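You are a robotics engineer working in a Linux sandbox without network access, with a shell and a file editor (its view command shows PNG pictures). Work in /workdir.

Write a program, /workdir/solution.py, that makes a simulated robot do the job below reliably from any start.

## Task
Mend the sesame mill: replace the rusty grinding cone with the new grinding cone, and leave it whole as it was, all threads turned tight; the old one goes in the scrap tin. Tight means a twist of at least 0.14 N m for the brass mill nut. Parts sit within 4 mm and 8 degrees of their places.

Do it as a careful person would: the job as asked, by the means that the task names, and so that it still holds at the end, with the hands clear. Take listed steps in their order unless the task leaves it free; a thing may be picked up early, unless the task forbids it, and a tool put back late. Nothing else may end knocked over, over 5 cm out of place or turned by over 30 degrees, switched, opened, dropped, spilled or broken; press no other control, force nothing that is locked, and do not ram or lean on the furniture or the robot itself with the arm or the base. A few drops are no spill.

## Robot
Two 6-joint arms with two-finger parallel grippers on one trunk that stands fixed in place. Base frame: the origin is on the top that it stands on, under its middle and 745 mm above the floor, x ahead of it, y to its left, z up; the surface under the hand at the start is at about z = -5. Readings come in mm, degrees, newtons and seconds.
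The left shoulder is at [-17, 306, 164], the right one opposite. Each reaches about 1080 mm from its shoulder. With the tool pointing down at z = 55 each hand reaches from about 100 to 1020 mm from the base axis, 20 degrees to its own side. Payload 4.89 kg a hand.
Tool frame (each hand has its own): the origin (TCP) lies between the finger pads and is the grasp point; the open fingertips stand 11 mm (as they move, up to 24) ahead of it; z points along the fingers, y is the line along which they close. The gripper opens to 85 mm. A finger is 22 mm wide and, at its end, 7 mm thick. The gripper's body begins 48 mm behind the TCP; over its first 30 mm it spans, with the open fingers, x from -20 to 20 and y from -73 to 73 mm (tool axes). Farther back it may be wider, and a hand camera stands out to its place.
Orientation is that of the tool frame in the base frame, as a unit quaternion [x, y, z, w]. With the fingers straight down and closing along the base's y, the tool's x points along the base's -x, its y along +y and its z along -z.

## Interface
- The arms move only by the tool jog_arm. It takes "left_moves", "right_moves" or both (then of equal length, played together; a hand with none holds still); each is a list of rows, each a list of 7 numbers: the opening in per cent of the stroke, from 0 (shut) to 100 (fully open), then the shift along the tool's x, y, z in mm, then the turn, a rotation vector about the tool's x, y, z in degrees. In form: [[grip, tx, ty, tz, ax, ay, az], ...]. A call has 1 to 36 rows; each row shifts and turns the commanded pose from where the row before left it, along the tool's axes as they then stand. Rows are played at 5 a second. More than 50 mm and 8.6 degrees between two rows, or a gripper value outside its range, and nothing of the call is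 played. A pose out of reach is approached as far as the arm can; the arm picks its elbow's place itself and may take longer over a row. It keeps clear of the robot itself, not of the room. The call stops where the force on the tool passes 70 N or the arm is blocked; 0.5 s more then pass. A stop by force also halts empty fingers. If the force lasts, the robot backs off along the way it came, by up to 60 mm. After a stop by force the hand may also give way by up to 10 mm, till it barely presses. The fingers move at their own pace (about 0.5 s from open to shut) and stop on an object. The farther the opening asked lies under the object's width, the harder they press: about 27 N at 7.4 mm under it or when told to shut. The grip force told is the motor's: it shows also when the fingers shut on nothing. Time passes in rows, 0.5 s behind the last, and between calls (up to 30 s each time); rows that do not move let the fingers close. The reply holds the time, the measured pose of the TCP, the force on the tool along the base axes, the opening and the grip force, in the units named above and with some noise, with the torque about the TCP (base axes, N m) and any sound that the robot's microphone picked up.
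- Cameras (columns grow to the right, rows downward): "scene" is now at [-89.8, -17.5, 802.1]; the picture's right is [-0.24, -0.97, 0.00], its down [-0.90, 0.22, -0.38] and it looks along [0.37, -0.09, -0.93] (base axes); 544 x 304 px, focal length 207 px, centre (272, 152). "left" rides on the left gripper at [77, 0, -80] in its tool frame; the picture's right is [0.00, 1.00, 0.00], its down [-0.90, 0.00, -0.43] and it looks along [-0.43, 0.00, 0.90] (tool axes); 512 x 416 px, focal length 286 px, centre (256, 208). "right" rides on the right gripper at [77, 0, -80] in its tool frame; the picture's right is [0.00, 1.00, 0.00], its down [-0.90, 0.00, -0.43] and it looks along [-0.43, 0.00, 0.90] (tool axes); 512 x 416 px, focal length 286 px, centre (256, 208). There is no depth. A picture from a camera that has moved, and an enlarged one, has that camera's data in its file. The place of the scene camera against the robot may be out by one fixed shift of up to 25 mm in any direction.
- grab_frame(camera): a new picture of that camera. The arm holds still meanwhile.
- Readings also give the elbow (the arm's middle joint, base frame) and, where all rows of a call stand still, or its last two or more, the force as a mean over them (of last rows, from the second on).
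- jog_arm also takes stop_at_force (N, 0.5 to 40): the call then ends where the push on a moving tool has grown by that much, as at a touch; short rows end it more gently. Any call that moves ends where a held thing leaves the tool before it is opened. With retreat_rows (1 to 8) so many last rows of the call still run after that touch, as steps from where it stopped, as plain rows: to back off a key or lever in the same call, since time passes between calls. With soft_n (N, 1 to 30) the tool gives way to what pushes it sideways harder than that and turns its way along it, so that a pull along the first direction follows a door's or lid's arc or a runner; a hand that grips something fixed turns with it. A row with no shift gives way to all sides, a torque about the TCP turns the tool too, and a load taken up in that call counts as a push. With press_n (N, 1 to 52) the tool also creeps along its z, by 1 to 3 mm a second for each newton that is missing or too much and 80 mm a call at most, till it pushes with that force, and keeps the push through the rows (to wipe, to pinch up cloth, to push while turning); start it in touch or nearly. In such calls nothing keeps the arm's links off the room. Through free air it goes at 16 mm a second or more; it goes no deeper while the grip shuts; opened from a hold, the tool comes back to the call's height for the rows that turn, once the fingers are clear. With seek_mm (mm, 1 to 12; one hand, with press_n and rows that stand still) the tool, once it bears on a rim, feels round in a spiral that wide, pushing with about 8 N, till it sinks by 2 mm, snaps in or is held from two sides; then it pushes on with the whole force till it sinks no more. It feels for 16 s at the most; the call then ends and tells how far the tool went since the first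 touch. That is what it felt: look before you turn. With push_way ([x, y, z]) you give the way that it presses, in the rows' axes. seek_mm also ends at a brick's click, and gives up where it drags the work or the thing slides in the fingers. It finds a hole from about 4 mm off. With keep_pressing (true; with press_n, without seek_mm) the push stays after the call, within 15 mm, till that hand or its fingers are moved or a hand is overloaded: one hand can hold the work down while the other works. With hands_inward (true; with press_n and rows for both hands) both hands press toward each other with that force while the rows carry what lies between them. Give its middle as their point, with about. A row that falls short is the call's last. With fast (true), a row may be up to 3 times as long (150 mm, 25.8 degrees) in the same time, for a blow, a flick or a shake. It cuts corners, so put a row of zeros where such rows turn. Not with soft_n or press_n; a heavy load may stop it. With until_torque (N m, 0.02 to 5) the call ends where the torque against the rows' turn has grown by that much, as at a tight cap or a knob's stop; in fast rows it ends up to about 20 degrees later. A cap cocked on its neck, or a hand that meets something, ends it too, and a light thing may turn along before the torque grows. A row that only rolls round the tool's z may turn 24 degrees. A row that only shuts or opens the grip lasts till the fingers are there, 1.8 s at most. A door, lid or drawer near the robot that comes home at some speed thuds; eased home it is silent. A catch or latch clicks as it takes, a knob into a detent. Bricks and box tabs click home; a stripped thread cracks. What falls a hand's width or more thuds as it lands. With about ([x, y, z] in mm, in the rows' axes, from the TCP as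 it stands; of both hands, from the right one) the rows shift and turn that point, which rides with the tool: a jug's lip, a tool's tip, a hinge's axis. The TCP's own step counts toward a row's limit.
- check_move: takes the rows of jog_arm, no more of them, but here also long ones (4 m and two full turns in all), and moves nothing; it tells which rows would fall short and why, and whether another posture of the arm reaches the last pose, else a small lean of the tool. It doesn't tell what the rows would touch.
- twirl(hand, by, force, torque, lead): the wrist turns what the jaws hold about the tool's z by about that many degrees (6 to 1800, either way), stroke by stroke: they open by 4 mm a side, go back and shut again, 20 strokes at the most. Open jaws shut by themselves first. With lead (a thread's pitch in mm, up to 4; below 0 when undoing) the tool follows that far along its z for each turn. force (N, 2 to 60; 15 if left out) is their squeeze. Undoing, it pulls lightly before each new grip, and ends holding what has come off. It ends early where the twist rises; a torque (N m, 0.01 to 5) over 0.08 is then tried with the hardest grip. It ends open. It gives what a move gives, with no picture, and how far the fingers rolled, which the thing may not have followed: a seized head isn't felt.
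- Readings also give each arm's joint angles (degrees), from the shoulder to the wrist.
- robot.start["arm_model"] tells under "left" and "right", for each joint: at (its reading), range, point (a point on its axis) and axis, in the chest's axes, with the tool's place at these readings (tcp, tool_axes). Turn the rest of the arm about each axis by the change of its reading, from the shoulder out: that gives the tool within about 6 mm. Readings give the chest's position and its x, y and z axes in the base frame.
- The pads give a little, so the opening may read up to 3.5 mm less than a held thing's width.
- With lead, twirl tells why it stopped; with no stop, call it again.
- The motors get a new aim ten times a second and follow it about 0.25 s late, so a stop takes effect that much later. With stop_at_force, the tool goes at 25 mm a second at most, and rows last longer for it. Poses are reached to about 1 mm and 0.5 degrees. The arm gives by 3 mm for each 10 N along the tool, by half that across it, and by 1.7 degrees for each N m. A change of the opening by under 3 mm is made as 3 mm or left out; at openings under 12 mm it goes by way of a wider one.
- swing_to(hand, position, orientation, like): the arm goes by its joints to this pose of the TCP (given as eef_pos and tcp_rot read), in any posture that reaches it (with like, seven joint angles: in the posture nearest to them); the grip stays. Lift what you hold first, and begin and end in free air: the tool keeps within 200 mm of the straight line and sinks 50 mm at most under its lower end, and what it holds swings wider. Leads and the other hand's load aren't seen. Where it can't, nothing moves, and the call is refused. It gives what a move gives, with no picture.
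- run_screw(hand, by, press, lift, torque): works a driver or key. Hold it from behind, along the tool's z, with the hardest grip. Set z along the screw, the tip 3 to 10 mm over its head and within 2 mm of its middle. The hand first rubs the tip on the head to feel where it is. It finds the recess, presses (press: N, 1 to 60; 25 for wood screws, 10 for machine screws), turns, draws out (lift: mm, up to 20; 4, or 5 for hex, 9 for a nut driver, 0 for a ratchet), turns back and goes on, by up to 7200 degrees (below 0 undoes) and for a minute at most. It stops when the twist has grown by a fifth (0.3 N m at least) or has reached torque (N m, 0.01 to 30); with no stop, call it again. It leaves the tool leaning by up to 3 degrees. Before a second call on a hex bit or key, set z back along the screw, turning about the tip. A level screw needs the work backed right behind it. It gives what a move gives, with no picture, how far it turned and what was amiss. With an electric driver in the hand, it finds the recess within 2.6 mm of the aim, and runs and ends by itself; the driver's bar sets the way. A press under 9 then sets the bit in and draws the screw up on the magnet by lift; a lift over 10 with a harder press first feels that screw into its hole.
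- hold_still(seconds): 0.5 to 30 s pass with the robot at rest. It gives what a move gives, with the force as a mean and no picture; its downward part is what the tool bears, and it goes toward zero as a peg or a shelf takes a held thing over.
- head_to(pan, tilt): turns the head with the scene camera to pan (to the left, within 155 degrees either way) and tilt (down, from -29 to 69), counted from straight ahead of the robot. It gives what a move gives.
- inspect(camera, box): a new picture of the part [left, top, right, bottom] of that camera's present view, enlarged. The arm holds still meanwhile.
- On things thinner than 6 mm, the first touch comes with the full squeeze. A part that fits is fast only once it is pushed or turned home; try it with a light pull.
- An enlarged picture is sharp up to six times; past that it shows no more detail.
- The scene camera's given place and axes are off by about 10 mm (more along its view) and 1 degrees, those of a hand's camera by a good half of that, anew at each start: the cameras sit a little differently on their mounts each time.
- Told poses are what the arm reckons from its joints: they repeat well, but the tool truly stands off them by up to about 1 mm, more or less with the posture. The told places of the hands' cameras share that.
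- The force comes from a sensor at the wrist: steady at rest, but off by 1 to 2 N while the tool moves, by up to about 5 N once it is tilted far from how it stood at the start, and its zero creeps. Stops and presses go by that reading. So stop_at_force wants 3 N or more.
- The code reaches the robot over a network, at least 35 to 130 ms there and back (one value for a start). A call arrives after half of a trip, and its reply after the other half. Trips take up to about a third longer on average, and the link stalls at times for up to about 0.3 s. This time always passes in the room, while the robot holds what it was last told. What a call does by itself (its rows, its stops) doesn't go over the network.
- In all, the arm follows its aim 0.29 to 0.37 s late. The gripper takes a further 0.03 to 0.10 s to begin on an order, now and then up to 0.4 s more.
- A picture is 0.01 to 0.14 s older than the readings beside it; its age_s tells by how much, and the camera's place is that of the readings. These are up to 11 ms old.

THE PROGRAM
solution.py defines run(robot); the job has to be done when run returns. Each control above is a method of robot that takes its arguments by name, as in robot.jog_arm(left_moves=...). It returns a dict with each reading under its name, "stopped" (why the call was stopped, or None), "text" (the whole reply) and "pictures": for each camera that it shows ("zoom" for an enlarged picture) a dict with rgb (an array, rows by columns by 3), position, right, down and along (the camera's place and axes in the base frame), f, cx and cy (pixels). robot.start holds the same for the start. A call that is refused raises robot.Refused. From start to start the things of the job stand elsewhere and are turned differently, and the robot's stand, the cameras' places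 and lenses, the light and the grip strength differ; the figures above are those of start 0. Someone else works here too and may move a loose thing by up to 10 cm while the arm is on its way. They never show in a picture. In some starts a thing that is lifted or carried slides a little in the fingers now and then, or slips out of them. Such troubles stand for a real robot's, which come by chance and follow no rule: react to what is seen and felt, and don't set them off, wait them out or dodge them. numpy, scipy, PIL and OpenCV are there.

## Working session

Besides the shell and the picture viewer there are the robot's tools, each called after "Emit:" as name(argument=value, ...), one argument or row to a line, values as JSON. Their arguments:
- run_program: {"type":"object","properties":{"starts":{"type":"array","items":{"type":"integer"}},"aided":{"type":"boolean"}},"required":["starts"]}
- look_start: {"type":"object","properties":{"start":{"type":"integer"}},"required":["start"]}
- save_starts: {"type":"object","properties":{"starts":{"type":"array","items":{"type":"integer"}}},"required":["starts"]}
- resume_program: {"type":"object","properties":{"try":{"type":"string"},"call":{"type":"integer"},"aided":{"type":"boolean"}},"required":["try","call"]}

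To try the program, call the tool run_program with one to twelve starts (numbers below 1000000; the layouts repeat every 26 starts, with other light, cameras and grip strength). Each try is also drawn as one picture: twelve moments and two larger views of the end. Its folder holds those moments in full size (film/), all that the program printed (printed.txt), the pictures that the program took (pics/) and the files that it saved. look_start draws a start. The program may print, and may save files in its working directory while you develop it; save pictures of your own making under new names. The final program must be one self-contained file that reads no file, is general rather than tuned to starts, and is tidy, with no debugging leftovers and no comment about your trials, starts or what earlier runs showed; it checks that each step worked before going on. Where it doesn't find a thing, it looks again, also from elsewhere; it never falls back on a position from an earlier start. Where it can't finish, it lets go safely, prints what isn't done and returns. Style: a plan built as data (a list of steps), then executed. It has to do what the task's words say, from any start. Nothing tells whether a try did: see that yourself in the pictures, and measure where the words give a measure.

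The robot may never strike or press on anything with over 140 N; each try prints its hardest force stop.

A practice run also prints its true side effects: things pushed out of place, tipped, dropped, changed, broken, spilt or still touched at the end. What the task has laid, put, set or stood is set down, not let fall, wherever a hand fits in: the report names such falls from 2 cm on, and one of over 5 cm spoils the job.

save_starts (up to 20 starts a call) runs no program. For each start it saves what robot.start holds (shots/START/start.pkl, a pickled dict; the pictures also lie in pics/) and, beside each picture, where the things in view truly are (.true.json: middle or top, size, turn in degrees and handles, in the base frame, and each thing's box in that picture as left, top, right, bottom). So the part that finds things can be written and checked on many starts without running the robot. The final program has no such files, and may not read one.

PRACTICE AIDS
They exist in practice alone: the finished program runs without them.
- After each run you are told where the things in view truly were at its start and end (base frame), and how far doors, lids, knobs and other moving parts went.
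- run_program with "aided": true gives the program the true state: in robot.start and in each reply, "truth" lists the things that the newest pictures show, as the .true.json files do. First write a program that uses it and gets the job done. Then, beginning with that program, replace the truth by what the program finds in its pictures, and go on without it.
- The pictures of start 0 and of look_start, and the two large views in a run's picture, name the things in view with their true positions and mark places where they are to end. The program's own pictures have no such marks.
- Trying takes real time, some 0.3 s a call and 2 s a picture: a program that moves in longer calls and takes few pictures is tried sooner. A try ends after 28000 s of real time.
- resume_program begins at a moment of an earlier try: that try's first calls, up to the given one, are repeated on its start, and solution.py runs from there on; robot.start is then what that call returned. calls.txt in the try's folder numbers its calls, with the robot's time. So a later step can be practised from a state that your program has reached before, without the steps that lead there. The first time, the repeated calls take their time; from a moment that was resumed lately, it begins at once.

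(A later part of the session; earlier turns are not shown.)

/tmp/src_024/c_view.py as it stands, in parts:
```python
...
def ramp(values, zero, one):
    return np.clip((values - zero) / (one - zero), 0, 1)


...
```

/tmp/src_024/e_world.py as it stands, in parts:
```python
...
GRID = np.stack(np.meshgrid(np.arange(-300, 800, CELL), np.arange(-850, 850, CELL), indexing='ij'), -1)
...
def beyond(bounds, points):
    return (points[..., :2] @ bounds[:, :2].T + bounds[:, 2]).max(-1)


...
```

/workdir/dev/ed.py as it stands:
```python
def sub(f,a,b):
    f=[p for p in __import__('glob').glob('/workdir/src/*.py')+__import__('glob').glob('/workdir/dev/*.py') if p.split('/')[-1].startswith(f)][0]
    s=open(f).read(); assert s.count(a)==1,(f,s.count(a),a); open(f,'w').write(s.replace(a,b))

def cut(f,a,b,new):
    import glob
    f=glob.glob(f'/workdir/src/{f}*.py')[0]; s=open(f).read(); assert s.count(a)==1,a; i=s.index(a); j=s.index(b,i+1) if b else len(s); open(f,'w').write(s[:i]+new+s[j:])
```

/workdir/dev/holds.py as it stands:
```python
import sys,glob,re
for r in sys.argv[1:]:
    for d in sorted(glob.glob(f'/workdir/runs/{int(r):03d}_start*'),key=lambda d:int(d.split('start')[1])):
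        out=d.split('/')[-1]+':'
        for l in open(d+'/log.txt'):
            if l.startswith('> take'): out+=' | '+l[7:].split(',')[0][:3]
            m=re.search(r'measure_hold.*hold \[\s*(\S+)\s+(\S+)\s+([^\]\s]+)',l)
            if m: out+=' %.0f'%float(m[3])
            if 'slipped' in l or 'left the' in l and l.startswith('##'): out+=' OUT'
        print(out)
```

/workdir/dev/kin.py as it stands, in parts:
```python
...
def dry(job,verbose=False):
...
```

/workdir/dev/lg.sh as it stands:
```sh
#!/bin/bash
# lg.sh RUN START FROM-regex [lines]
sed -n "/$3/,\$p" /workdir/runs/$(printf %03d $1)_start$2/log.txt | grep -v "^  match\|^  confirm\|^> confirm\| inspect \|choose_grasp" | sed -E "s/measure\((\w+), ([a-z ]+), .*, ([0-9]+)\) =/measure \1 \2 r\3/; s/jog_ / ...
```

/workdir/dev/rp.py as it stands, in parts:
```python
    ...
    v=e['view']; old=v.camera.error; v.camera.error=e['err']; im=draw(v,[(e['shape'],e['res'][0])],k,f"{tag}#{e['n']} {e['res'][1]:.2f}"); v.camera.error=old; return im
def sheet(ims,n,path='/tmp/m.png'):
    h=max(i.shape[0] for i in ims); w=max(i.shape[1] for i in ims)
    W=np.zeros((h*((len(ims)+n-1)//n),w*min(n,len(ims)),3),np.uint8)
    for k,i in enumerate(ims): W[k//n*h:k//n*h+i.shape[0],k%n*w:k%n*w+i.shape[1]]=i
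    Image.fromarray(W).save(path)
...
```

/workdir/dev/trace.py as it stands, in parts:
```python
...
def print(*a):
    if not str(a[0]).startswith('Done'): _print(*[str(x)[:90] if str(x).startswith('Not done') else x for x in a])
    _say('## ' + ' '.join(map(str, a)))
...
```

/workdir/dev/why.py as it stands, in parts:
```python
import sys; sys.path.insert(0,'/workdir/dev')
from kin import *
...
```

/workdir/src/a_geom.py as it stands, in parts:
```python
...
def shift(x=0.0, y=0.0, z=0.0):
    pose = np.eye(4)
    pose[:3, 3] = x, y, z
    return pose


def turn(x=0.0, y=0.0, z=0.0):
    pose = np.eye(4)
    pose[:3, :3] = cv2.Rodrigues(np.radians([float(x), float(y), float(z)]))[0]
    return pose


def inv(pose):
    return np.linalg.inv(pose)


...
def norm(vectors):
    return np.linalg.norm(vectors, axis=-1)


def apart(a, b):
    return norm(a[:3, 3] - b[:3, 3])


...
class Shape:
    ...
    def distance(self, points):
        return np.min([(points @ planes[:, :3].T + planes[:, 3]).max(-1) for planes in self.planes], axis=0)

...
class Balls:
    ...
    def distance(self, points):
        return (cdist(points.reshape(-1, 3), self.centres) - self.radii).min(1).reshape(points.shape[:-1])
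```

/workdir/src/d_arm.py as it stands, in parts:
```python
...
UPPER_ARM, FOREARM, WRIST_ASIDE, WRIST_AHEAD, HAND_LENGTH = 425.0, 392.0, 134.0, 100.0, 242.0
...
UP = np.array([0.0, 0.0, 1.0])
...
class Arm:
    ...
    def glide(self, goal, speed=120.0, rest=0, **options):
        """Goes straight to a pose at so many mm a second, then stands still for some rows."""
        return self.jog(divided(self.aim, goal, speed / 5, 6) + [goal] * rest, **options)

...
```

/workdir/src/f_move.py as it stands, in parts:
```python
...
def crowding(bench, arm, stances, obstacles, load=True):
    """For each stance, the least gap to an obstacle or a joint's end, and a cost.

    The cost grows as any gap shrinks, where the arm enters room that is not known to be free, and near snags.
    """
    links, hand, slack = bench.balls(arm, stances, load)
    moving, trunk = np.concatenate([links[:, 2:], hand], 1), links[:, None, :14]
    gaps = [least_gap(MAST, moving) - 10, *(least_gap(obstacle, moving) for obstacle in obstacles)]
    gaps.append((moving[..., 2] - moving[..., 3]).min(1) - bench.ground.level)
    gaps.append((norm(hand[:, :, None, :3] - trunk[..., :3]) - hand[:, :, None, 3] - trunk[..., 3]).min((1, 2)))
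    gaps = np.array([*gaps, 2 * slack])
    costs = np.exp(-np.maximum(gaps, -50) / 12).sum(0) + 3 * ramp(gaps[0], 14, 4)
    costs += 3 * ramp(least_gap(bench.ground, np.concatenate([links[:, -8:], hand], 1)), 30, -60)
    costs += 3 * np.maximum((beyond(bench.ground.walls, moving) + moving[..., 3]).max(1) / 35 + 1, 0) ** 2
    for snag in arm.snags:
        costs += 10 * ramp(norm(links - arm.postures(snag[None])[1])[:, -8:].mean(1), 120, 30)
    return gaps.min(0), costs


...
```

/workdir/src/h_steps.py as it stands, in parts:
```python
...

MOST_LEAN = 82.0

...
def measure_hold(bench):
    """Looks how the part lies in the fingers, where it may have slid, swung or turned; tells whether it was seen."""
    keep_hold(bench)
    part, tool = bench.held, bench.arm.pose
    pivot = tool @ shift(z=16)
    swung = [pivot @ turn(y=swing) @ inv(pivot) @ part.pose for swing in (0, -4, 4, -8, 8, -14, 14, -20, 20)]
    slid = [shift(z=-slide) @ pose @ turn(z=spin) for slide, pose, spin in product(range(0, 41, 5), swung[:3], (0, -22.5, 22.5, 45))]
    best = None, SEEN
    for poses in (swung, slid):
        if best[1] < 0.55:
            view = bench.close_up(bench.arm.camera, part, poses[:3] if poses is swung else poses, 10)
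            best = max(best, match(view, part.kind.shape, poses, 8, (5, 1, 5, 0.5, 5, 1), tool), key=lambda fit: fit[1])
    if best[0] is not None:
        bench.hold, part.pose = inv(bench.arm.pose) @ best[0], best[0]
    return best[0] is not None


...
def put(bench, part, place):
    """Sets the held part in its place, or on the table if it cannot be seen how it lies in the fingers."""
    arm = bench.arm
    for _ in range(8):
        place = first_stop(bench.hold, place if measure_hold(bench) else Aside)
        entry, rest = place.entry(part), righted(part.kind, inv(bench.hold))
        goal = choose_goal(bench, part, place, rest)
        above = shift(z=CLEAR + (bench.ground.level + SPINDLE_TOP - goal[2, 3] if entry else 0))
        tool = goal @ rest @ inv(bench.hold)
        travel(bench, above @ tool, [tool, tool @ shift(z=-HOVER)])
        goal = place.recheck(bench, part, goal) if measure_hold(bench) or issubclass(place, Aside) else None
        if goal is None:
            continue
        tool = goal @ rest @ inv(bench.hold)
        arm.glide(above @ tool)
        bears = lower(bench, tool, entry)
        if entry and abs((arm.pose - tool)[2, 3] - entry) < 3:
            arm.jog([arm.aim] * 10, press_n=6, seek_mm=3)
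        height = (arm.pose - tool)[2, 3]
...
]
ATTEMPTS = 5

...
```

```bash
cd /workdir && python dev/holds.py 25; for s in 6 9; do grep -B12 "jog_.*left the tool" runs/025_start$s/log.txt | grep "choose_grasp\|jog_.* g0\|^--\|measure_hold" | cut -c1-165; done; for s in 4 9; do grep -B12 "did not close" runs/025_start$s/log.txt | grep -v "match(\|inspect" | cut -c1-165; done
```

```text
025_start1: | nut 30 30 | cra 27 27 | rus 84 85 | new 84 85 | cra 28 OUT | cra 28 28 | nut 27 OUT | nut 28 27
025_start2: | nut 29 29 | cra 27 27 | rus 85 85 | new 85 OUT | new 12 12 | new 50 50 | new 84 84 | cra 26 25 | nut 26 26
025_start4: | nut 29 OUT | nut 26 26 | cra 27 26 | rus 85 85 | new 84 OUT | new | new -6 -6 | new 65 64 | new 84 84 | cra 26 OUT | cra 36 36 | cra 27 27 | nut 26 OUT | nut 24 24 | nut | nut 27 27
025_start6: | nut OUT | nut 29 OUT | nut 29 29 | cra 27 OUT | cra 29 30 | rus 87 OUT | rus 50 OUT | rus 85 85 | new 85 OUT | new 85 85 | cra 28 OUT | cra 44 44 | cra 27 27 | nut OUT | nut OUT | nut 27 OUT | nut 28 28 | nut 27 OUT | nut
025_start7: | nut 28 OUT | nut | nut | nut | nut
025_start8: | nut 30 OUT | nut 15 15 | nut | nut | nut | nut
025_start9: | nut OUT | nut 30 OUT | nut 27 27 | cra 28 OUT | cra 37 37 | rus 85 85 | new 84 84 | cra 28 OUT | cra 44 72 OUT | cra | cra 28 28 | nut 27 OUT | nut 27 27
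025_start10: | nut 30 OUT | nut 25 25 | cra 26 26 | rus 82 82 | new 84 OUT | new 84 84 | cra 27 OUT | cra 37 37 | cra 27 27 | nut 27 OUT | nut 27 27
     #92 t186.0 jog_ l2 g0  [186.6, 80.3, 223.5] F[-0.1, -0.2, -1.0] M[0.02, 0.0, 0.01] w27.6 f33.0 r154.8  
     #93 t187.4 jog_ l4 g0  [186.3, 80.6, 270.9] F[-0.3, -0.4, -0.4] M[0.05, -0.02, -0.01] w0.0 f26.7 r155.1 STOP stopped in row 4 (left hand): the held thing left t
--
     #202 t419.9 jog_ l2 g0  [237.8, -186.9, 25.9] F[0.1, -1.2, -0.8] M[0.17, -0.01, -0.07] w23.9 f33.9 r5.4  
     #203 t421.4 jog_ l4 g0  [237.6, -186.4, 72.6] F[-0.4, -0.9, -2.9] M[0.14, -0.05, -0.08] w23.9 f33.9 r5.4  
  measure_hold() = True hold [61.56 -0.44 50.36] rv [-49.81   0.22]
     #205 t429.2 jog_ l36 g0  [450.0, -195.0, 199.4] F[0.2, -0.9, -0.4] M[0.18, 0.08, -0.05] w0.0 f27.0 r80.9 STOP stopped in row 28 (left hand): the held thing left
--
  choose_grasp(nut, on the mill) = [(0.01 -0.01 26.77 y-0.0 t180.0), 30]
     #349 t724.6 jog_ l2 g0  [435.9, 559.6, 26.7] F[0.4, 0.2, 0.5] M[-0.06, 0.06, -0.01] w30.0 f34.0 r13.7  
     #350 t726.0 jog_ l4 g0  [435.6, 559.8, 71.1] F[-0.1, 0.0, -0.4] M[-0.01, -0.01, -0.02] w0.0 f25.3 r13.7 STOP stopped in row 4 (left hand): the held thing left t
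--
  choose_grasp(nut, on the mill) = [(-0.00 -0.00 26.71 y-120.0 t180.0), 30]
     #359 t744.0 jog_ l2 g0  [437.5, 557.7, 25.7] F[0.2, 0.2, 0.3] M[-0.04, 0.06, 0.0] w29.6 f33.7 r13.7  
     #360 t745.4 jog_ l4 g0  [437.4, 557.6, 70.2] F[-0.1, -0.1, -0.2] M[0.0, 0.0, -0.02] w0.0 f25.3 r13.7 STOP stopped in row 4 (left hand): the held thing left the 
--
     #436 t871.6 jog_ l2 g0  [435.3, 560.1, 25.7] F[0.2, 0.4, -0.1] M[-0.07, 0.05, 0.01] w29.3 f33.6 r-37.7  
     #437 t873.1 jog_ l4 g0  [434.9, 559.5, 70.2] F[0.0, 0.4, -1.0] M[-0.06, 0.0, -0.02] w29.3 f33.7 r-37.7  
  measure_hold() = True hold [-0.23 -0.09 26.79] rv [ 0.1  -0.02]
     #439 t875.4 jog_ l32 g0  [435.1, 559.9, 222.0] F[0.3, 0.6, -0.3] M[-0.1, 0.05, -0.02] w0.0 f27.7 r-37.7 STOP stopped in row 5 (left hand): the held thing left t
     #89 t182.5 jog_ l2 g0  [234.5, 130.3, 217.8] F[-0.5, -0.1, -0.7] M[0.01, -0.09, -0.01] w27.5 f33.6 r155.3  
     #90 t184.1 jog_ l5 g0  [234.6, 130.2, 266.8] F[-0.3, 0.2, -0.1] M[-0.04, -0.03, 0.0] w0.0 f28.2 r155.3 STOP stopped in row 5 (left hand): the held thing left th
--
     #263 t532.4 jog_ l2 g0 {'stop_at_force': 10.0} [446.6, -177.0, 35.6] F[-4.0, -0.9, -3.8] M[0.1, -0.69, 0.17] w24.0 f34.7 r39.1  ['the left forearm leant on some
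     #264 t533.4 jog_ l1 g0  [446.8, -178.0, 36.0] F[-4.0, -1.3, -3.8] M[0.11, -0.67, 0.22] w24.0 f35.3 r39.1 STOP stopped in row 1 (left hand): the arm was blocked 
     #265 t535.1 jog_ l7 g0  [446.6, -177.8, 89.1] F[-3.9, -1.2, -3.5] M[0.08, -0.77, 0.21] w0.0 f28.1 r39.1 STOP stopped in row 5 (left hand): the held thing left t
  measure(left, nut, [(524.70 -54.88 -7.23 y-13.8 t0.0) ..51], 12) = [(525.07 -54.44 -7.23 y3.8 t0.0), 0.84]
  confirm(nut) = True
  choose_grasp(nut, on the mill) = [(0.00 0.00 26.71 y90.0 t180.0), 30]
> travel((525.07 -54.44 99.48 y93.8 t180.0), [(525.07 -54.44 19.48 y93.8 t180.0)])
     #355 t675.3 jog_ l3 g52  [524.9, -54.6, 98.7] F[-0.3, -0.4, -0.2] M[0.03, -0.04, 0.01] w44.0 f0.0 r-52.1  
     #356 t679.1 jog_ l4 g52 {'stop_at_force': 10.0} [524.8, -55.1, 18.8] F[-0.5, -0.8, -0.4] M[0.12, -0.05, 0.0] w44.0 f0.0 r-52.0  
          TRUE brass mill nut ([455.0, -39.0, 0.0], -97.0, 0)
  reach_for(nut, on the mill) = 30
     #357 t680.6 jog_ l2 g0  [524.9, -55.0, 18.8] F[-0.3, -1.2, -0.4] M[0.17, -0.04, 0.01] w0.0 f30.1 r-52.0  
## Setback: the fingers did not close on the nut as they should.
  measure(left, crank, [(476.27 -262.88 -6.95 y105.6 t0.0) ..193], 12) = [(475.95 -262.42 -6.95 y105.6 t0.0), 0.66]
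  confirm(crank) = True
  choose_grasp(crank, on the mill) = [(0.00 -0.00 26.53 y-0.0 t180.0), 32]
> travel((475.95 -262.42 99.58 y105.6 t180.0), [(475.95 -262.42 19.58 y105.6 t180.0)])
     #272 t559.6 jog_ l2 g54  [476.2, -263.1, 99.9] F[-0.6, -0.1, -0.2] M[0.01, -0.07, 0.03] w46.0 f0.1 r-25.1  
     #273 t563.6 jog_ l4 g54 {'stop_at_force': 10.0} [476.5, -263.4, 19.7] F[-1.0, 0.3, 0.0] M[-0.04, -0.11, 0.03] w46.0 f0.1 r-25.1  
          TRUE mill crank ([479.0, -129.0, 15.0], 98.0, 0)
  reach_for(crank, on the mill) = 32
     #274 t565.0 jog_ l2 g0  [476.4, -263.3, 19.6] F[-0.3, 0.1, 0.2] M[-0.02, -0.03, 0.02] w0.0 f27.3 r-25.5  
## Setback: the fingers did not close on the crank as they should.
```

```bash
cd /workdir && dev/lg.sh 25 7 "## DROP" 30 200; grep "TRUE brass" runs/025_start7/log.txt | tail -2; sed -n 1,40p dev/rp.py
```

```text
## DROP nut
## Setback: left the tool.
> recover()
 #101 t202.2 r7 g0  [215.8,122.2,312.2] F[0.0,-0.3,-1.1] M[0.05,0.0,-0.03] w0.0 f24.0 r-139.4  
> take(nut,on the table)
> reach_for(nut,on the table)
> find(nut)
> travel((215.09 122.08 300.00 y0.3 t180.0)
 #102 t203.9 r4 g0  [215.2,121.8,300.1] F[0.5,-0.7,0.1] M[0.1,0.08,0.01] w0.0 f24.0 r-120.0  
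 #103 grab_frame {'camera': 'right'} 
 measure right nut r35 [None,0.17]
 measure right nut r35 [None,0.19]
 measure right nut r35 [None,0.20]
 measure right nut r35 [None,0.05]
 spot(right,nut) = None
 measure scene nut r35 [None,0.15]
 measure scene nut r35 [None,0.20]
 measure scene nut r35 [None,0.00]
 measure scene nut r35 [None,0.27]
 spot(scene,nut) = None
> travel((200.00 200.00 300.00 y5.1 t180.0)
 #116 t217.9 r3 g0  [199.8,199.9,299.7] F[0.1,0.0,-1.1] M[0.03,-0.01,-0.01] w0.0 f24.1 r-120.1  
 #117 grab_frame {'camera': 'right'} 
 measure right nut r35 [None,0.27]
 measure right nut r35 [None,0.22]
 measure right nut r35 [None,0.28]
 measure right nut r35 [None,0.23]
 spot(right,nut) = None
> travel((200.00 0.00 300.00 y-6.0 t180.0)
 #122 t225.0 r6 g0  [200.0,-0.2,299.4] F[0.0,0.1,-1.0] M[0.0,0.0,0.0] w0.0 f23.8 r-120.1  
          TRUE brass mill nut ([206.0, 224.0, 245.0], -161.0, 0)
          TRUE brass mill nut ([188.0, 207.0, 120.0], -62.0, 125)
"""offline replay: ns, bench, ev = replay(run_dir, upto, current=False); ev lists (call no, view, shape, poses, args, result) of every match"""
import sys, pickle, glob, os, cv2, numpy as np, re, io, contextlib
from PIL import Image
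def rundir(r,s=None): return sorted(glob.glob(f'/workdir/runs/{int(r):03d}_start{"*" if s is None else s}'))[0]
def unpack(rep):
    rep=dict(rep); rep['pictures']={k:{**p,'rgb':cv2.imdecode(p['rgb'],1)} for k,p in rep['pictures'].items()}; return rep
class End(BaseException): pass
class Fake:
    class Refused(Exception): pass
    def __init__(s,rec,upto): s.rec=rec; s.n=0; s.upto=upto; s.start=unpack(rec[0][2])
    def __getattr__(s,name):
        def call(**k):
            if s.n>=min(s.upto,len(s.rec)-1): raise End()
            s.n+=1; nm,k0,rep=s.rec[s.n]
            if nm!=name: print('diverged at',s.n,nm,name); raise End()
            if isinstance(rep,str): raise s.Refused(rep)
            return unpack(rep)
        return call
def source():
    return '\n\n'.join(re.sub(r'^from [a-z]_\w+ import \*\n\n','',open(f).read()) for f in sorted(glob.glob('/workdir/src/*.py')))
def replay(d,upto=10**9,current=False):
    src=source() if current else open(d+'/solution.py').read().split('# ---- development only')[0]
    ns={'print':lambda *a:None}; exec(compile(src,'sol','exec'),ns); rob=Fake(pickle.load(open(d+'/rec.pkl','rb')),upto); ev=[]; views={}; B=[]
    m=ns['match']
    def match(view,shape,poses,*a,**k):
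        r=m(view,shape,poses,*a,**k); ev.append(dict(n=view.n,view=view,shape=shape,poses=poses,args=a,res=r,err=view.camera.error.copy())); return r
    ns['match']=match; pic=ns['Bench'].picture
    def picture(b,*a,**k):
        if not B: B.append(b)
        v=pic(b,*a,**k); v.n=rob.n; views[rob.n]=v; return v
    ns['Bench'].picture=picture
    try: ns['run'](rob)
    except End: pass
    ns['match']=m
    return ns,B[0],ev,views
def draw(view,items,k=1,text=''):
    im=cv2.resize(view.rgb,None,fx=k,fy=k,interpolation=cv2.INTER_CUBIC if k>1 else cv2.INTER_AREA)
    for j,(shape,pose) in enumerate(items):
        _,px,_=view.outline(shape,pose)
        for u,v in (px+.5)*k-.5: cv2.circle(im,(int(round(u)),int(round(v))),1,[(0,255,0),(255,0,255),(0,255,255),(255,0,0)][j%4],-1)
```

```bash
cd /workdir && cat > /tmp/e15.py <<'E'
import sys; sys.path.insert(0,'/workdir/dev')
from ed import *
sub('h_steps','MOST_LEAN = 82.0','MOST_LEAN = 66.0')
sub('f_move',"""    costs += 3 * np.maximum((beyond(bench.ground.walls, moving) + moving[..., 3]).max(1) / 35 + 1, 0) ** 2
""","""    outside = (beyond(bench.ground.walls, moving) + moving[..., 3]).max(1)
    costs += 3 * np.maximum(outside / 35 + 1, 0) ** 2 + 30 * ramp(outside, -8, 15)
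""")
sub('h_steps',"""    slid = [shift(z=-slide) @ pose @ turn(z=spin) for slide, pose, spin in product(range(0, 41, 5), swung[:3], (0, -22.5, 22.5, 45))]
""","""    spins = [0] if part is bench.crank else [0, -22.5, 22.5, 45]
    slid = [shift(z=-slide) @ pose @ turn(z=spin) for slide, pose, spin in product(range(0, 41, 5), swung[:3], spins)]
""")
sub('h_steps',"""        tool = goal @ rest @ inv(bench.hold)
        arm.glide(above @ tool)
""","""        planned, tool = tool, goal @ rest @ inv(bench.hold)
        if apart(planned @ shift(z=-HAND_LENGTH), tool @ shift(z=-HAND_LENGTH)) > 30:
            continue
        arm.glide(above @ tool)
""")
sub('h_steps','ATTEMPTS = 5','ATTEMPTS = 7')
E
python /tmp/e15.py; cat > /tmp/t8.py <<'E'
import sys; sys.path.insert(0,'/workdir/dev')
from why import *
def go(s):
    N,rob,B,out=dry((s,0),True); N['PLAN'][:]=N['PLAN'][:5]; N['run'](rob); b=B[0]; g=b.ground
    im=np.full((*g.bare.shape,3),40,np.uint8); im[beyond(g.outline,GRID)<0]=90; im[g.bare]=200
    for t,c in zip(b.things.values(),[(0,0,160),(255,0,0),(0,160,0),(0,200,255),(0,0,0),(0,0,160),(255,0,255)]):
        if t.pose is not None: im[t.distance(g.points+5*UP)<2]=c
    for a in (b.arm,b.idle): im[norm(GRID-a.shoulder[:2])<60]=(255,200,0) if a is b.arm else (120,90,0)
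    im=np.ascontiguousarray(im[::-1,::-1][20:,10:-10]); cv2.putText(im,str(s),(5,15),0,.5,(255,255,255))
    return im,(s,[int(apart(p.pose,b.mill.pose)) for p in (b.nut,b.crank)],int(-beyond(g.outline,b.nut.middle)))
R=Pool(2).map(go,[0,1,2,3,4,5,6,7,8,9,10,11,12,13,14,15,16,18,19,20,21,22,23,24]); print([r[1] for r in R])
cv2.imwrite('/tmp/m.png',np.vstack([np.hstack([r[0] for r in R[i:i+4]]) for i in range(0,24,4)]))
E
OMP_NUM_THREADS=1 timeout 570 python /tmp/t8.py
```

```text
[(0, [199, 201], 49), (1, [361, 220], 267), (2, [206, 391], 349), (3, [163, 408], 263), (4, [283, 277], 129), (5, [322, 431], 288), (6, [533, 412], 178), (7, [204, 385], 260), (8, [346, 204], 179), (9, [263, 275], 239), (10, [360, 462], 331), (11, [318, 368], 231), (12, [280, 453], 182), (13, [288, 407], 228), (14, [346, 427], 221), (15, [289, 268], 231), (16, [210, 291], 90), (18, [285, 169], 234), (19, [202, 202], 220), (20, [357, 320], 177), (21, [244, 330], 289), (22, [321, 346], 246), (23, [260, 282], 267), (24, [237, 208], 247)]
```

View /tmp/m.png

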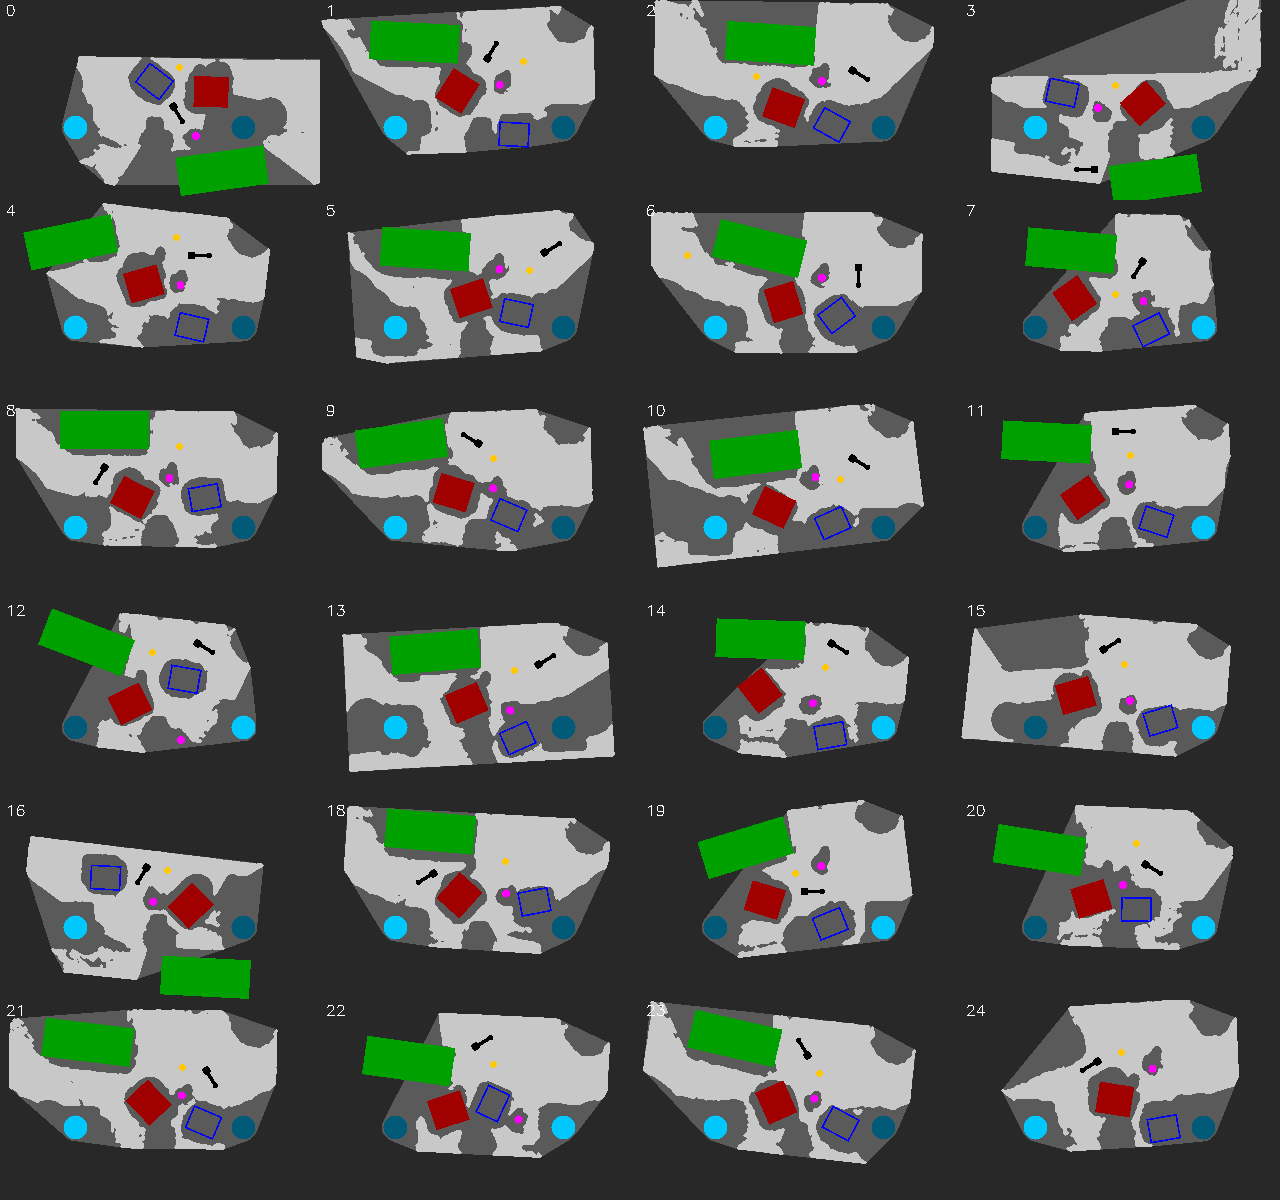

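```bash
cd /workdir && wc -l src/*.py && cat src/h_steps.py
```

```text
  160 src/a_geom.py
  115 src/b_models.py
  285 src/c_view.py
  178 src/d_arm.py
  194 src/e_world.py
  143 src/f_move.py
  254 src/g_look.py
  519 src/h_steps.py
 1848 total
from g_look import *

# ---------------------------------------------------------------- where parts go

MOST_LEAN = 66.0


class Aside:
    """Bare table near the mill."""

    name, most_slant, choice = 'on the table', 20, 60

    @classmethod
    def goals(cls, bench, part):
        """Poses at the handiest spots, well apart from each other, with room for the part to reach out along x."""
        ground, arm = bench.ground, bench.arm
        edge = signed_distance(~ground.bare)
        gap = np.min([thing.distance(ground.points + 15 * UP) for thing in bench.standing(but=[part])], axis=0)
        room = np.where((edge > 20) & (gap > 30), np.minimum(edge + 20, gap), -np.inf)
        spots = ground.points[::3, ::3][room[::3, ::3] > 0]
        spots = spots[norm(spots - bench.mill.pose[:3, 3]) < 550]
        if not len(spots):
            raise Setback(f'there is no room on the table for the {part.name}')
        cost = (norm(spots - bench.mill.pose[:3, 3]) + abs(norm(spots - arm.shoulder) - EASY_REACH) / 3
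                + sum(3 * np.maximum(330 - norm((spots - side.shoulder)[:, :2]), 0) for side in (arm, bench.idle)))
        for height in (25, 25 + HOVER):
            stances = np.c_[spots + (part.kind.waist + height) * UP, np.zeros((len(spots), 3))]
            gaps, costs = crowding(bench, arm, stances, bench.obstacles(arm, [part]), load=False)
            cost += 300 * costs + 1000 * (gaps < 0)
        options = []
        length = np.linspace(0, cls.extent(part.kind.shape) - 15, 5)
        for yaw in range(0, 360, 30):
            least = look_up(room, spots[:, None] + np.outer(length, turn(z=yaw)[:3, 0])).min(1)
            totals = cost + 6 * np.maximum(100 - least, 0)
            for _ in range(6):
                best = spots[totals.argmin()]
                options.append((totals.min(), shift(*best) @ turn(z=yaw)))
                totals[norm(spots - best) < 80] = np.inf
        limit = min(total for total, _ in options) + cls.choice
        return [pose for total, pose in options if total <= limit]

    @staticmethod
    def extent(shape):
        return shape.corners[:, 0].max()

    @staticmethod
    def recheck(bench, part, goal):
        bench.ground.update(bench.picture(bench.arm.camera))
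        return goal if look_up(bench.ground.bare, apply(goal, 0.9 * part.kind.shape.points)).mean() > 0.9 else None

    @staticmethod
    def entry(part):
        return 0.0

    @staticmethod
    def holds(bench, part):
        return not bench.on_spindle(part.pose) and tilt_of(part.pose) < 10


class Interim(Aside):
    """Bare table anywhere, for a part that is held aslant; it is laid down if it cannot be stood up that way."""

    most_slant, choice = 180, 450

    @staticmethod
    def extent(shape):
        return shape.corners.max()


class InTin:
    """The floor of the scrap tin."""

    name, most_slant = 'in the scrap tin', 50

    @staticmethod
    def goals(bench, part):
        return [bench.tin.pose @ shift(x, y, TIN_FLOOR) @ turn(z=yaw)
                for x, y, yaw in product((-12, 12), (-5, 5), range(0, 360, 30))]

    @staticmethod
    def recheck(bench, part, goal):
        return follow_up(bench, bench.tin, goal)

    @staticmethod
    def entry(part):
        return 0.0

    @staticmethod
    def holds(bench, part):
        return bench.in_tin(part.middle)


class OnMill:
    """The part's seat on the spindle."""

    name, most_slant = 'on the mill', 12

    @staticmethod
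    def goals(bench, part):
        seat = bench.seat(part) @ shift(z=NUT_TRAVEL if part is bench.nut else 0)
        return [seat @ turn(z=yaw) for yaw in range(0, 360, part.kind.symmetry)]

    @staticmethod
    def recheck(bench, part, goal):
        goal = follow_up(bench, bench.mill, goal)
        if goal is not None and part is bench.crank:
            arm, cone = bench.arm, bench.new_cone
            arm.glide(arm.aim @ shift(-30, 30, -10), rest=1)
            bench.note(cone, measure(bench, arm.camera, cone, [cone.pose @ turn(z=yaw) for yaw in cone.kind.yaws], 4)[0])
            square = inv(goal) @ cone.pose @ shift(z=100)
            goal = goal @ shift(*square[:2, 3]) @ turn(z=wrap(yaw_of(square), 90))
        return goal

    @staticmethod
    def entry(part):
        return part.kind.entry

    @staticmethod
    def holds(bench, part):
        offset = inv(bench.seat(part)) @ part.pose
        return (norm(offset[:2, 3]) < 3 and -3 < offset[2, 3] < 3 + (NUT_TRAVEL if part is bench.nut else 0)
                and tilt_of(offset) < 7.5 and (part is not bench.crank or abs(yaw_of(offset)) < 4))


def follow_up(bench, thing, goal):
    """The goal as it has moved with the thing that it belongs to, or None if that has gone far."""
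    before = thing.pose
    if not confirm(bench, thing):
        find(bench, thing)
        return None
    return thing.pose @ inv(before) @ goal if apart(before, thing.pose) < 20 else None


# ---------------------------------------------------------------- handling

HOVER = 80.0
CLEAR = 45.0
GUARD = 10.0
PAD = 12.0
PLAY = 14.0


def keep_hold(bench):
    part = bench.held
    part.pose = bench.arm.pose @ bench.hold
    if bench.arm.width < 10:
        bench.held = None
        part.lose()
        raise Setback(f'the {part.name} has slipped out of the fingers')


def measure_hold(bench):
    """Looks how the part lies in the fingers, where it may have slid, swung or turned; tells whether it was seen."""
    keep_hold(bench)
    part, tool = bench.held, bench.arm.pose
    pivot = tool @ shift(z=16)
    swung = [pivot @ turn(y=swing) @ inv(pivot) @ part.pose for swing in (0, -4, 4, -8, 8, -14, 14, -20, 20)]
    spins = [0] if part is bench.crank else [0, -22.5, 22.5, 45]
    slid = [shift(z=-slide) @ pose @ turn(z=spin) for slide, pose, spin in product(range(0, 41, 5), swung[:3], spins)]
    best = None, SEEN
    for poses in (swung, slid):
        if best[1] < 0.55:
            view = bench.close_up(bench.arm.camera, part, poses[:3] if poses is swung else poses, 10)
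            best = max(best, match(view, part.kind.shape, poses, 8, (5, 1, 5, 0.5, 5, 1), tool), key=lambda fit: fit[1])
    if best[0] is not None:
        bench.hold, part.pose = inv(bench.arm.pose) @ best[0], best[0]
    return best[0] is not None


def slant(grasp):
    """The angle between the tool and the axis of the part that it holds."""
    return 180 - tilt_of(grasp)


def righted(kind, grasp):
    """How a part in this grasp is set down: upright, or lying along x if that would bring the hand too low."""
    if slant(grasp) < MOST_LEAN:
        return UPRIGHT
    square = turn(z=np.degrees(np.arctan2(*grasp[:2, 1])))
    attitude = min((turn(y=tilt_of(kind.rests[1][0])) @ turn(z=yaw) @ square for yaw in (0, 180)),
                   key=lambda lying: slant(lying @ grasp))
    return shift(z=-kind.lowest(attitude)) @ attitude


def grasps(kind, pose):
    """Tool poses in a part's frame, with its width there, as deep as what it lies on and is to rest on allows."""
    for waist in kind.waists:
        tips, hand = oblong(11, waist.width / 2 + 7, fingertip(waist.width)), hand_balls(waist.width + PLAY)
        swings = sorted({way * angle for angle in waist.slants for way in (1, -1)}, key=abs)
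        for swing, yaw in product(swings, waist.sides):
            grasp = shift(waist.x, 0, waist.z) @ turn(z=yaw) @ turn(y=180 + swing) @ shift(z=-PAD)
            if abs((pose @ grasp)[2, 1]) > 0.38:
                continue
            rests = [shift(z=-kind.lowest(pose)) @ pose, righted(kind, grasp)]
            for rest in rests:
                grasp = shift(*rest[2, :3] * max(0, 2.5 - apply(rest @ grasp, tips)[:, 2].min())) @ grasp
            centres = apply(grasp, hand[:, :3])
            gaps = np.minimum(apply(rests[1], centres)[:, 2], kind.bulk.distance(centres)) - hand[:, 3]
            if gaps.min() > -2 and all(slant(rest @ grasp) < MOST_LEAN for rest in rests):
                yield grasp, waist.width


def first_stop(grasp, place):
    """A part that is held too much aslant is set on the table, to be taken anew."""
    return place if slant(grasp) <= place.most_slant else Interim


def rate_visits(bench, part, tools, start=None):
    """For each pose of the tool at a part, the cost of being there and of backing straight off."""
    return sum(rate(bench, bench.arm, [tool @ shift(z=-back) for tool in tools], [part], start) for back in (0, HOVER))


def rate_carry(bench, part, pose, grasp, goals):
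    """The cost of taking a part from a pose with this grasp, and of setting it down at the best of the goals."""
    tool, rest = pose @ grasp, righted(part.kind, grasp)
    cost = rate_visits(bench, part, [tool])[0]
    if cost < np.inf:
        cost += rate_visits(bench, part, [goal @ rest @ grasp for goal in goals], tool).min()
    leaning = (slant(grasp) > 1) + (slant(tool) / 45) ** 2 + (slant(rest @ grasp) / 55) ** 2
    return cost + leaning + 10 * abs(tool[2, 1]) + tilt_of(rest) / 4


def choose_grasp(bench, part, place):
    """The grasp and width that leave the hand most room, both where it takes the part and where it sets it down."""
    arm, kind = bench.arm, part.kind
    options, costs = list(grasps(kind, part.pose)), []
    goals = lru_cache(lambda stop: stop.goals(bench, part))
    detour = 1 + rate_visits(bench, part, all_round(arm, apply(goals(place)[0], (0, 0, kind.waist + 25)))).min()
    for grasp, width in options:
        arm.opening, stop = width + PLAY, first_stop(grasp, place)
        cost = 3 * (width != kind.width) + (stop is not place) * min(detour, 50)
        if cost < min(costs, default=np.inf):
            cost += rate_carry(bench, part, part.pose, grasp, goals(stop))
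        costs.append(cost)
    return cheapest(options, costs, f'take the {part.name}')


def choose_goal(bench, part, place, rest):
    """The goal with most room for the hand, now and when it takes the part anew."""
    goals = place.goals(bench, part)
    costs = rate_visits(bench, part, [goal @ rest @ inv(bench.hold) for goal in goals])
    if place is Interim:
        later = [rate_visits(bench, part, [goal @ rest @ grasp for goal in goals])
                 + rate_visits(bench, part, [goal @ grasp for goal in goals]).min()
                 for grasp, _ in grasps(part.kind, rest) if (20 < slant(grasp) < 70 if tilt_of(rest) else slant(grasp) < 1)]
        costs += np.min([np.full(len(goals), 50), *later], axis=0)
    return cheapest(goals, costs, f'set the {part.name} down')


def reach_for(bench, part, place):
    """Finds a part, measures it from close by and brings the open fingers round it; gives its width there."""
    arm, measured = bench.arm, False
    for _ in range(6):
        if part.pose is None:
            find(bench, part)
        grasp, width = choose_grasp(bench, part, place)
        tool, arm.opening = part.pose @ grasp, width + PLAY
        threaded = part is bench.nut and bench.on_spindle(part.pose)
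        if threaded:
            tool = nut_grip(bench, arm.stance(arm.aim)[5])
        travel(bench, tool @ shift(z=-HOVER), all_round(arm, tool[:3, 3]) if threaded else [tool])
        if measured:
            if arm.glide(tool, stop_at_force=GUARD) and apart(arm.pose, tool) > 2:
                raise Setback(f'the fingers met something at the {part.name}')
            return width
        before = part.middle
        measured = confirm(bench, part) and norm(part.middle - before) < 15
    raise Setback(f'the {part.name} could not be measured')


def take(bench, part, place):
    arm = bench.arm
    width = reach_for(bench, part, place)
    mounted = bench.on_spindle(part.pose)
    if mounted and part is bench.nut:
        unscrew(bench)
    bench.hold = inv(arm.pose) @ part.pose
    bench.hold[1, 3] = 0
    arm.grip(0)
    if not -4 < arm.width - width < 2.5:
        raise Setback(f'the fingers did not close on the {part.name} as they should')
    bench.held = part
    clear = bench.ground.level + CLEAR + mounted * SPINDLE_TOP
    arm.glide(shift(z=clear - part.kind.lowest(part.pose)) @ arm.aim, 60)
    keep_hold(bench)


def lower(bench, tool, entry):
    """Lowers the held part towards the tool's pose, giving way to side forces; tells whether it bears on something."""
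    arm = bench.arm
    if arm.glide(shift(z=entry + 4) @ tool, stop_at_force=GUARD):
        return True
    arm.settle(shift(z=entry + 4) @ tool, 0.3 if entry else 1.5)
    free = arm.feel()[0]
    heights = [*np.linspace(entry - 4, 3, int(entry / 25) + 2)] if entry > 10 else []
    for height in heights + [-1.5, *range(-3, -8 if entry else -20, -2)]:
        for _ in range(4):
            goal = shift(z=height) @ tool
            stopped = arm.glide(goal, 25 if apart(arm.aim, goal) > 12 else 8, stop_at_force=GUARD)
            push = arm.feel()[0] - free
            keep_hold(bench)
            if entry and norm(push[:2]) > max(2.5, push[2]):
                tool = shift(*0.15 * push[:2]) @ tool
            elif push[2] > 2:
                return True
            if not stopped:
                break
        else:
            return True
    return False


def let_go(bench):
    arm, part = bench.arm, bench.held
    part.pose = arm.pose @ bench.hold
    arm.grip(arm.width + 16)
    bench.held = None
    arm.glide(arm.aim @ shift(z=-HOVER))


def put(bench, part, place):
    """Sets the held part in its place, or on the table if it cannot be seen how it lies in the fingers."""
    arm = bench.arm
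    for _ in range(8):
        place = first_stop(bench.hold, place if measure_hold(bench) else Aside)
        entry, rest = place.entry(part), righted(part.kind, inv(bench.hold))
        goal = choose_goal(bench, part, place, rest)
        above = shift(z=CLEAR + (bench.ground.level + SPINDLE_TOP - goal[2, 3] if entry else 0))
        tool = goal @ rest @ inv(bench.hold)
        travel(bench, above @ tool, [tool, tool @ shift(z=-HOVER)])
        goal = place.recheck(bench, part, goal) if measure_hold(bench) or issubclass(place, Aside) else None
        if goal is None:
            continue
        planned, tool = tool, goal @ rest @ inv(bench.hold)
        if apart(planned @ shift(z=-HAND_LENGTH), tool @ shift(z=-HAND_LENGTH)) > 30:
            continue
        arm.glide(above @ tool)
        bears = lower(bench, tool, entry)
        if entry and abs((arm.pose - tool)[2, 3] - entry) < 3:
            arm.jog([arm.aim] * 10, press_n=6, seek_mm=3)
        height = (arm.pose - tool)[2, 3]
        if height > 2.5 and measure_hold(bench):
            height = (part.pose - goal @ rest)[2, 3]
        if bears and abs(height) < (2.5 if entry else 40):
            if entry and part is bench.crank:
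                hub = shift(*goal[:3, 3])
                arm.glide(hub @ turn(z=yaw_of(inv(goal) @ bench.mill.pose)) @ inv(hub) @ arm.aim, rest=1)
            return let_go(bench)
        if issubclass(place, Aside):
            bench.ground.shun(goal[:3, 3])
        arm.glide(above @ goal @ rest @ inv(bench.hold), 60)
    raise Setback(f'the {part.name} would not go {place.name}')


def move_part(bench, name, place):
    part = bench.things[name]
    for _ in range(4):
        if bench.held is not part:
            take(bench, part, place)
        put(bench, part, place)
        if not confirm(bench, part):
            find(bench, part)
        if place.holds(bench, part):
            return
    raise Setback(f'the {name} is not seen {place.name}')


def make_ready(bench, name):
    """Makes sure that a part is there, and stands it up if it lies."""
    part = bench.things[name]
    if bench.held is not part and (part.pose is None or not (hover(bench, part.middle) and confirm(bench, part, 25))):
        find(bench, part)
    if bench.held is part or not Aside.holds(bench, part):
        move_part(bench, name, Aside)


# ---------------------------------------------------------------- the nut's thread

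PITCH = 1.25
SWING = 155.0
TIGHT = 0.22


def nut_grip(bench, roll):
    return facing(bench.arm, bench.nut.pose[:3, 3] + 28.5 * UP, 0, (0, 0, roll))


def wind_back(bench, roll, squeeze):
    """Opens, turns the wrist to that roll and takes the nut again; gives force and torque as felt while open."""
    arm = bench.arm
    arm.grip(NUT.width + 11)
    arm.roll(roll - arm.stance(arm.aim)[5])
    arm.settle(nut_grip(bench, roll), 0.6)
    unloaded = arm.feel()
    arm.grip(squeeze)
    return unloaded


def nut_rise(bench):
    return (bench.nut.pose - bench.seat(bench.nut))[2, 3]


def note_rise(bench, rise):
    bench.nut.pose = bench.seat(bench.nut) @ shift(z=np.clip(rise, 0, NUT_TRAVEL))


def comes_off(arm, unloaded):
    for _ in range(2):
        arm.glide(shift(z=2) @ arm.aim, rest=3)
        if unloaded[2] - arm.reading('force')[2] > 2.5:
            return False
    return True


def unscrew(bench):
    """Turns the nut back, stroke by stroke, till a light pull lifts it."""
    arm = bench.arm
    note_rise(bench, nut_rise(bench))
    for _ in range(12):
        force, _ = wind_back(bench, SWING, 0 if nut_rise(bench) < 1 else NUT.width - 4.5)
        hold = inv(arm.pose) @ bench.nut.pose
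        if abs(arm.width - NUT.width) > 4 or arm.roll(-2 * SWING, lead=PITCH):
            raise Setback('the nut could not be turned')
        note_rise(bench, nut_rise(bench) + PITCH * SWING / 180)
        if comes_off(arm, force):
            bench.nut.pose = arm.pose @ hold
            return
    raise Setback('the nut does not come off its thread')


def tighten(bench):
    """Runs the nut down, slowly near its seat, and turns it on till the wrist measures a tight twist."""
    arm, nut = bench.arm, bench.nut
    reach_for(bench, nut, OnMill)
    note_rise(bench, nut_rise(bench))
    twist = 0.0
    for _ in range(14):
        near = nut_rise(bench) < 2.0
        _, torque = wind_back(bench, -SWING, 0 if near else NUT.width - 4.5)
        stopped = arm.roll(2 * SWING - 15, 6 if near else 22, PITCH, until_torque=0.1)
        note_rise(bench, nut_rise(bench) - PITCH * (arm.stance(arm.pose)[5] + SWING) / 360)
        twist = arm.feel()[1][2] - torque[2]
        for _ in range(24 if stopped or twist > 0.07 else 0):
            if twist < TIGHT and arm.stance(arm.aim)[5] < SWING:
                arm.roll(2.5)
                twist = arm.feel()[1][2] - torque[2]
        if twist >= TIGHT:
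            break
    arm.grip(NUT.width + 16)
    arm.glide(shift(z=HOVER) @ arm.aim)
    if twist < TIGHT or not confirm(bench, nut) or apart(nut.pose, bench.seat(nut)) > 2.5:
        raise Setback('the nut is not tight on its seat')
    print(f'The nut is tight: {twist:.2f} N m.')


# ---------------------------------------------------------------- the plan

def recover(bench):
    """After a setback: frees the fingers of whatever they do not carry, and backs the hand away."""
    arm = bench.arm
    if bench.held:
        with suppress(Setback):
            keep_hold(bench)
    if not bench.held and arm.opening < arm.width - 2:
        arm.grip(arm.width + 16)
    if arm.aim[2, 3] < 260:
        arm.glide(shift(z=HOVER) @ arm.aim, 60)


def withdraw(bench):
    arm = bench.arm
    travel(bench, shift(z=max(380 - arm.aim[2, 3], 0)) @ arm.aim)


def give_up(bench):
    recover(bench)
    if bench.held:
        put(bench, bench.held, Aside)


PLAN = [
    ('find the mill and the scrap tin', survey),
    ('measure the mill', take_bearings),
    ('have the new cone standing ready', make_ready, 'new cone'),
    ('unscrew the nut and lay it aside', move_part, 'nut', Aside),
    ('lift off the crank and lay it aside', move_part, 'crank', Aside),
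    ('put the rusty cone in the scrap tin', move_part, 'rusty cone', InTin),
    ('fit the new cone', move_part, 'new cone', OnMill),
    ('fit the crank', move_part, 'crank', OnMill),
    ('set the nut on the spindle', move_part, 'nut', OnMill),
    ('turn the nut tight', tighten),
    ('take the hand away', withdraw),
]
ATTEMPTS = 7


def attempt(bench, action, *arguments):
    cramped = []
    for failures in range(ATTEMPTS):
        try:
            if failures:
                recover(bench)
            pick_arm(bench, cramped)
            action(bench, *arguments)
            return True
        except Setback as setback:
            print(f'Setback: {setback}.')
            cramped += [bench.arm] * isinstance(setback, Cramped)
    return False


def run(robot):
    bench = Bench(robot)
    for number, (title, *step) in enumerate(PLAN):
        if not attempt(bench, *step):
            attempt(bench, give_up)
            print('Not done: ' + '; '.join(left[0] for left in PLAN[number:]) + '.')
            return
        print(f'Done: {title}.')
```

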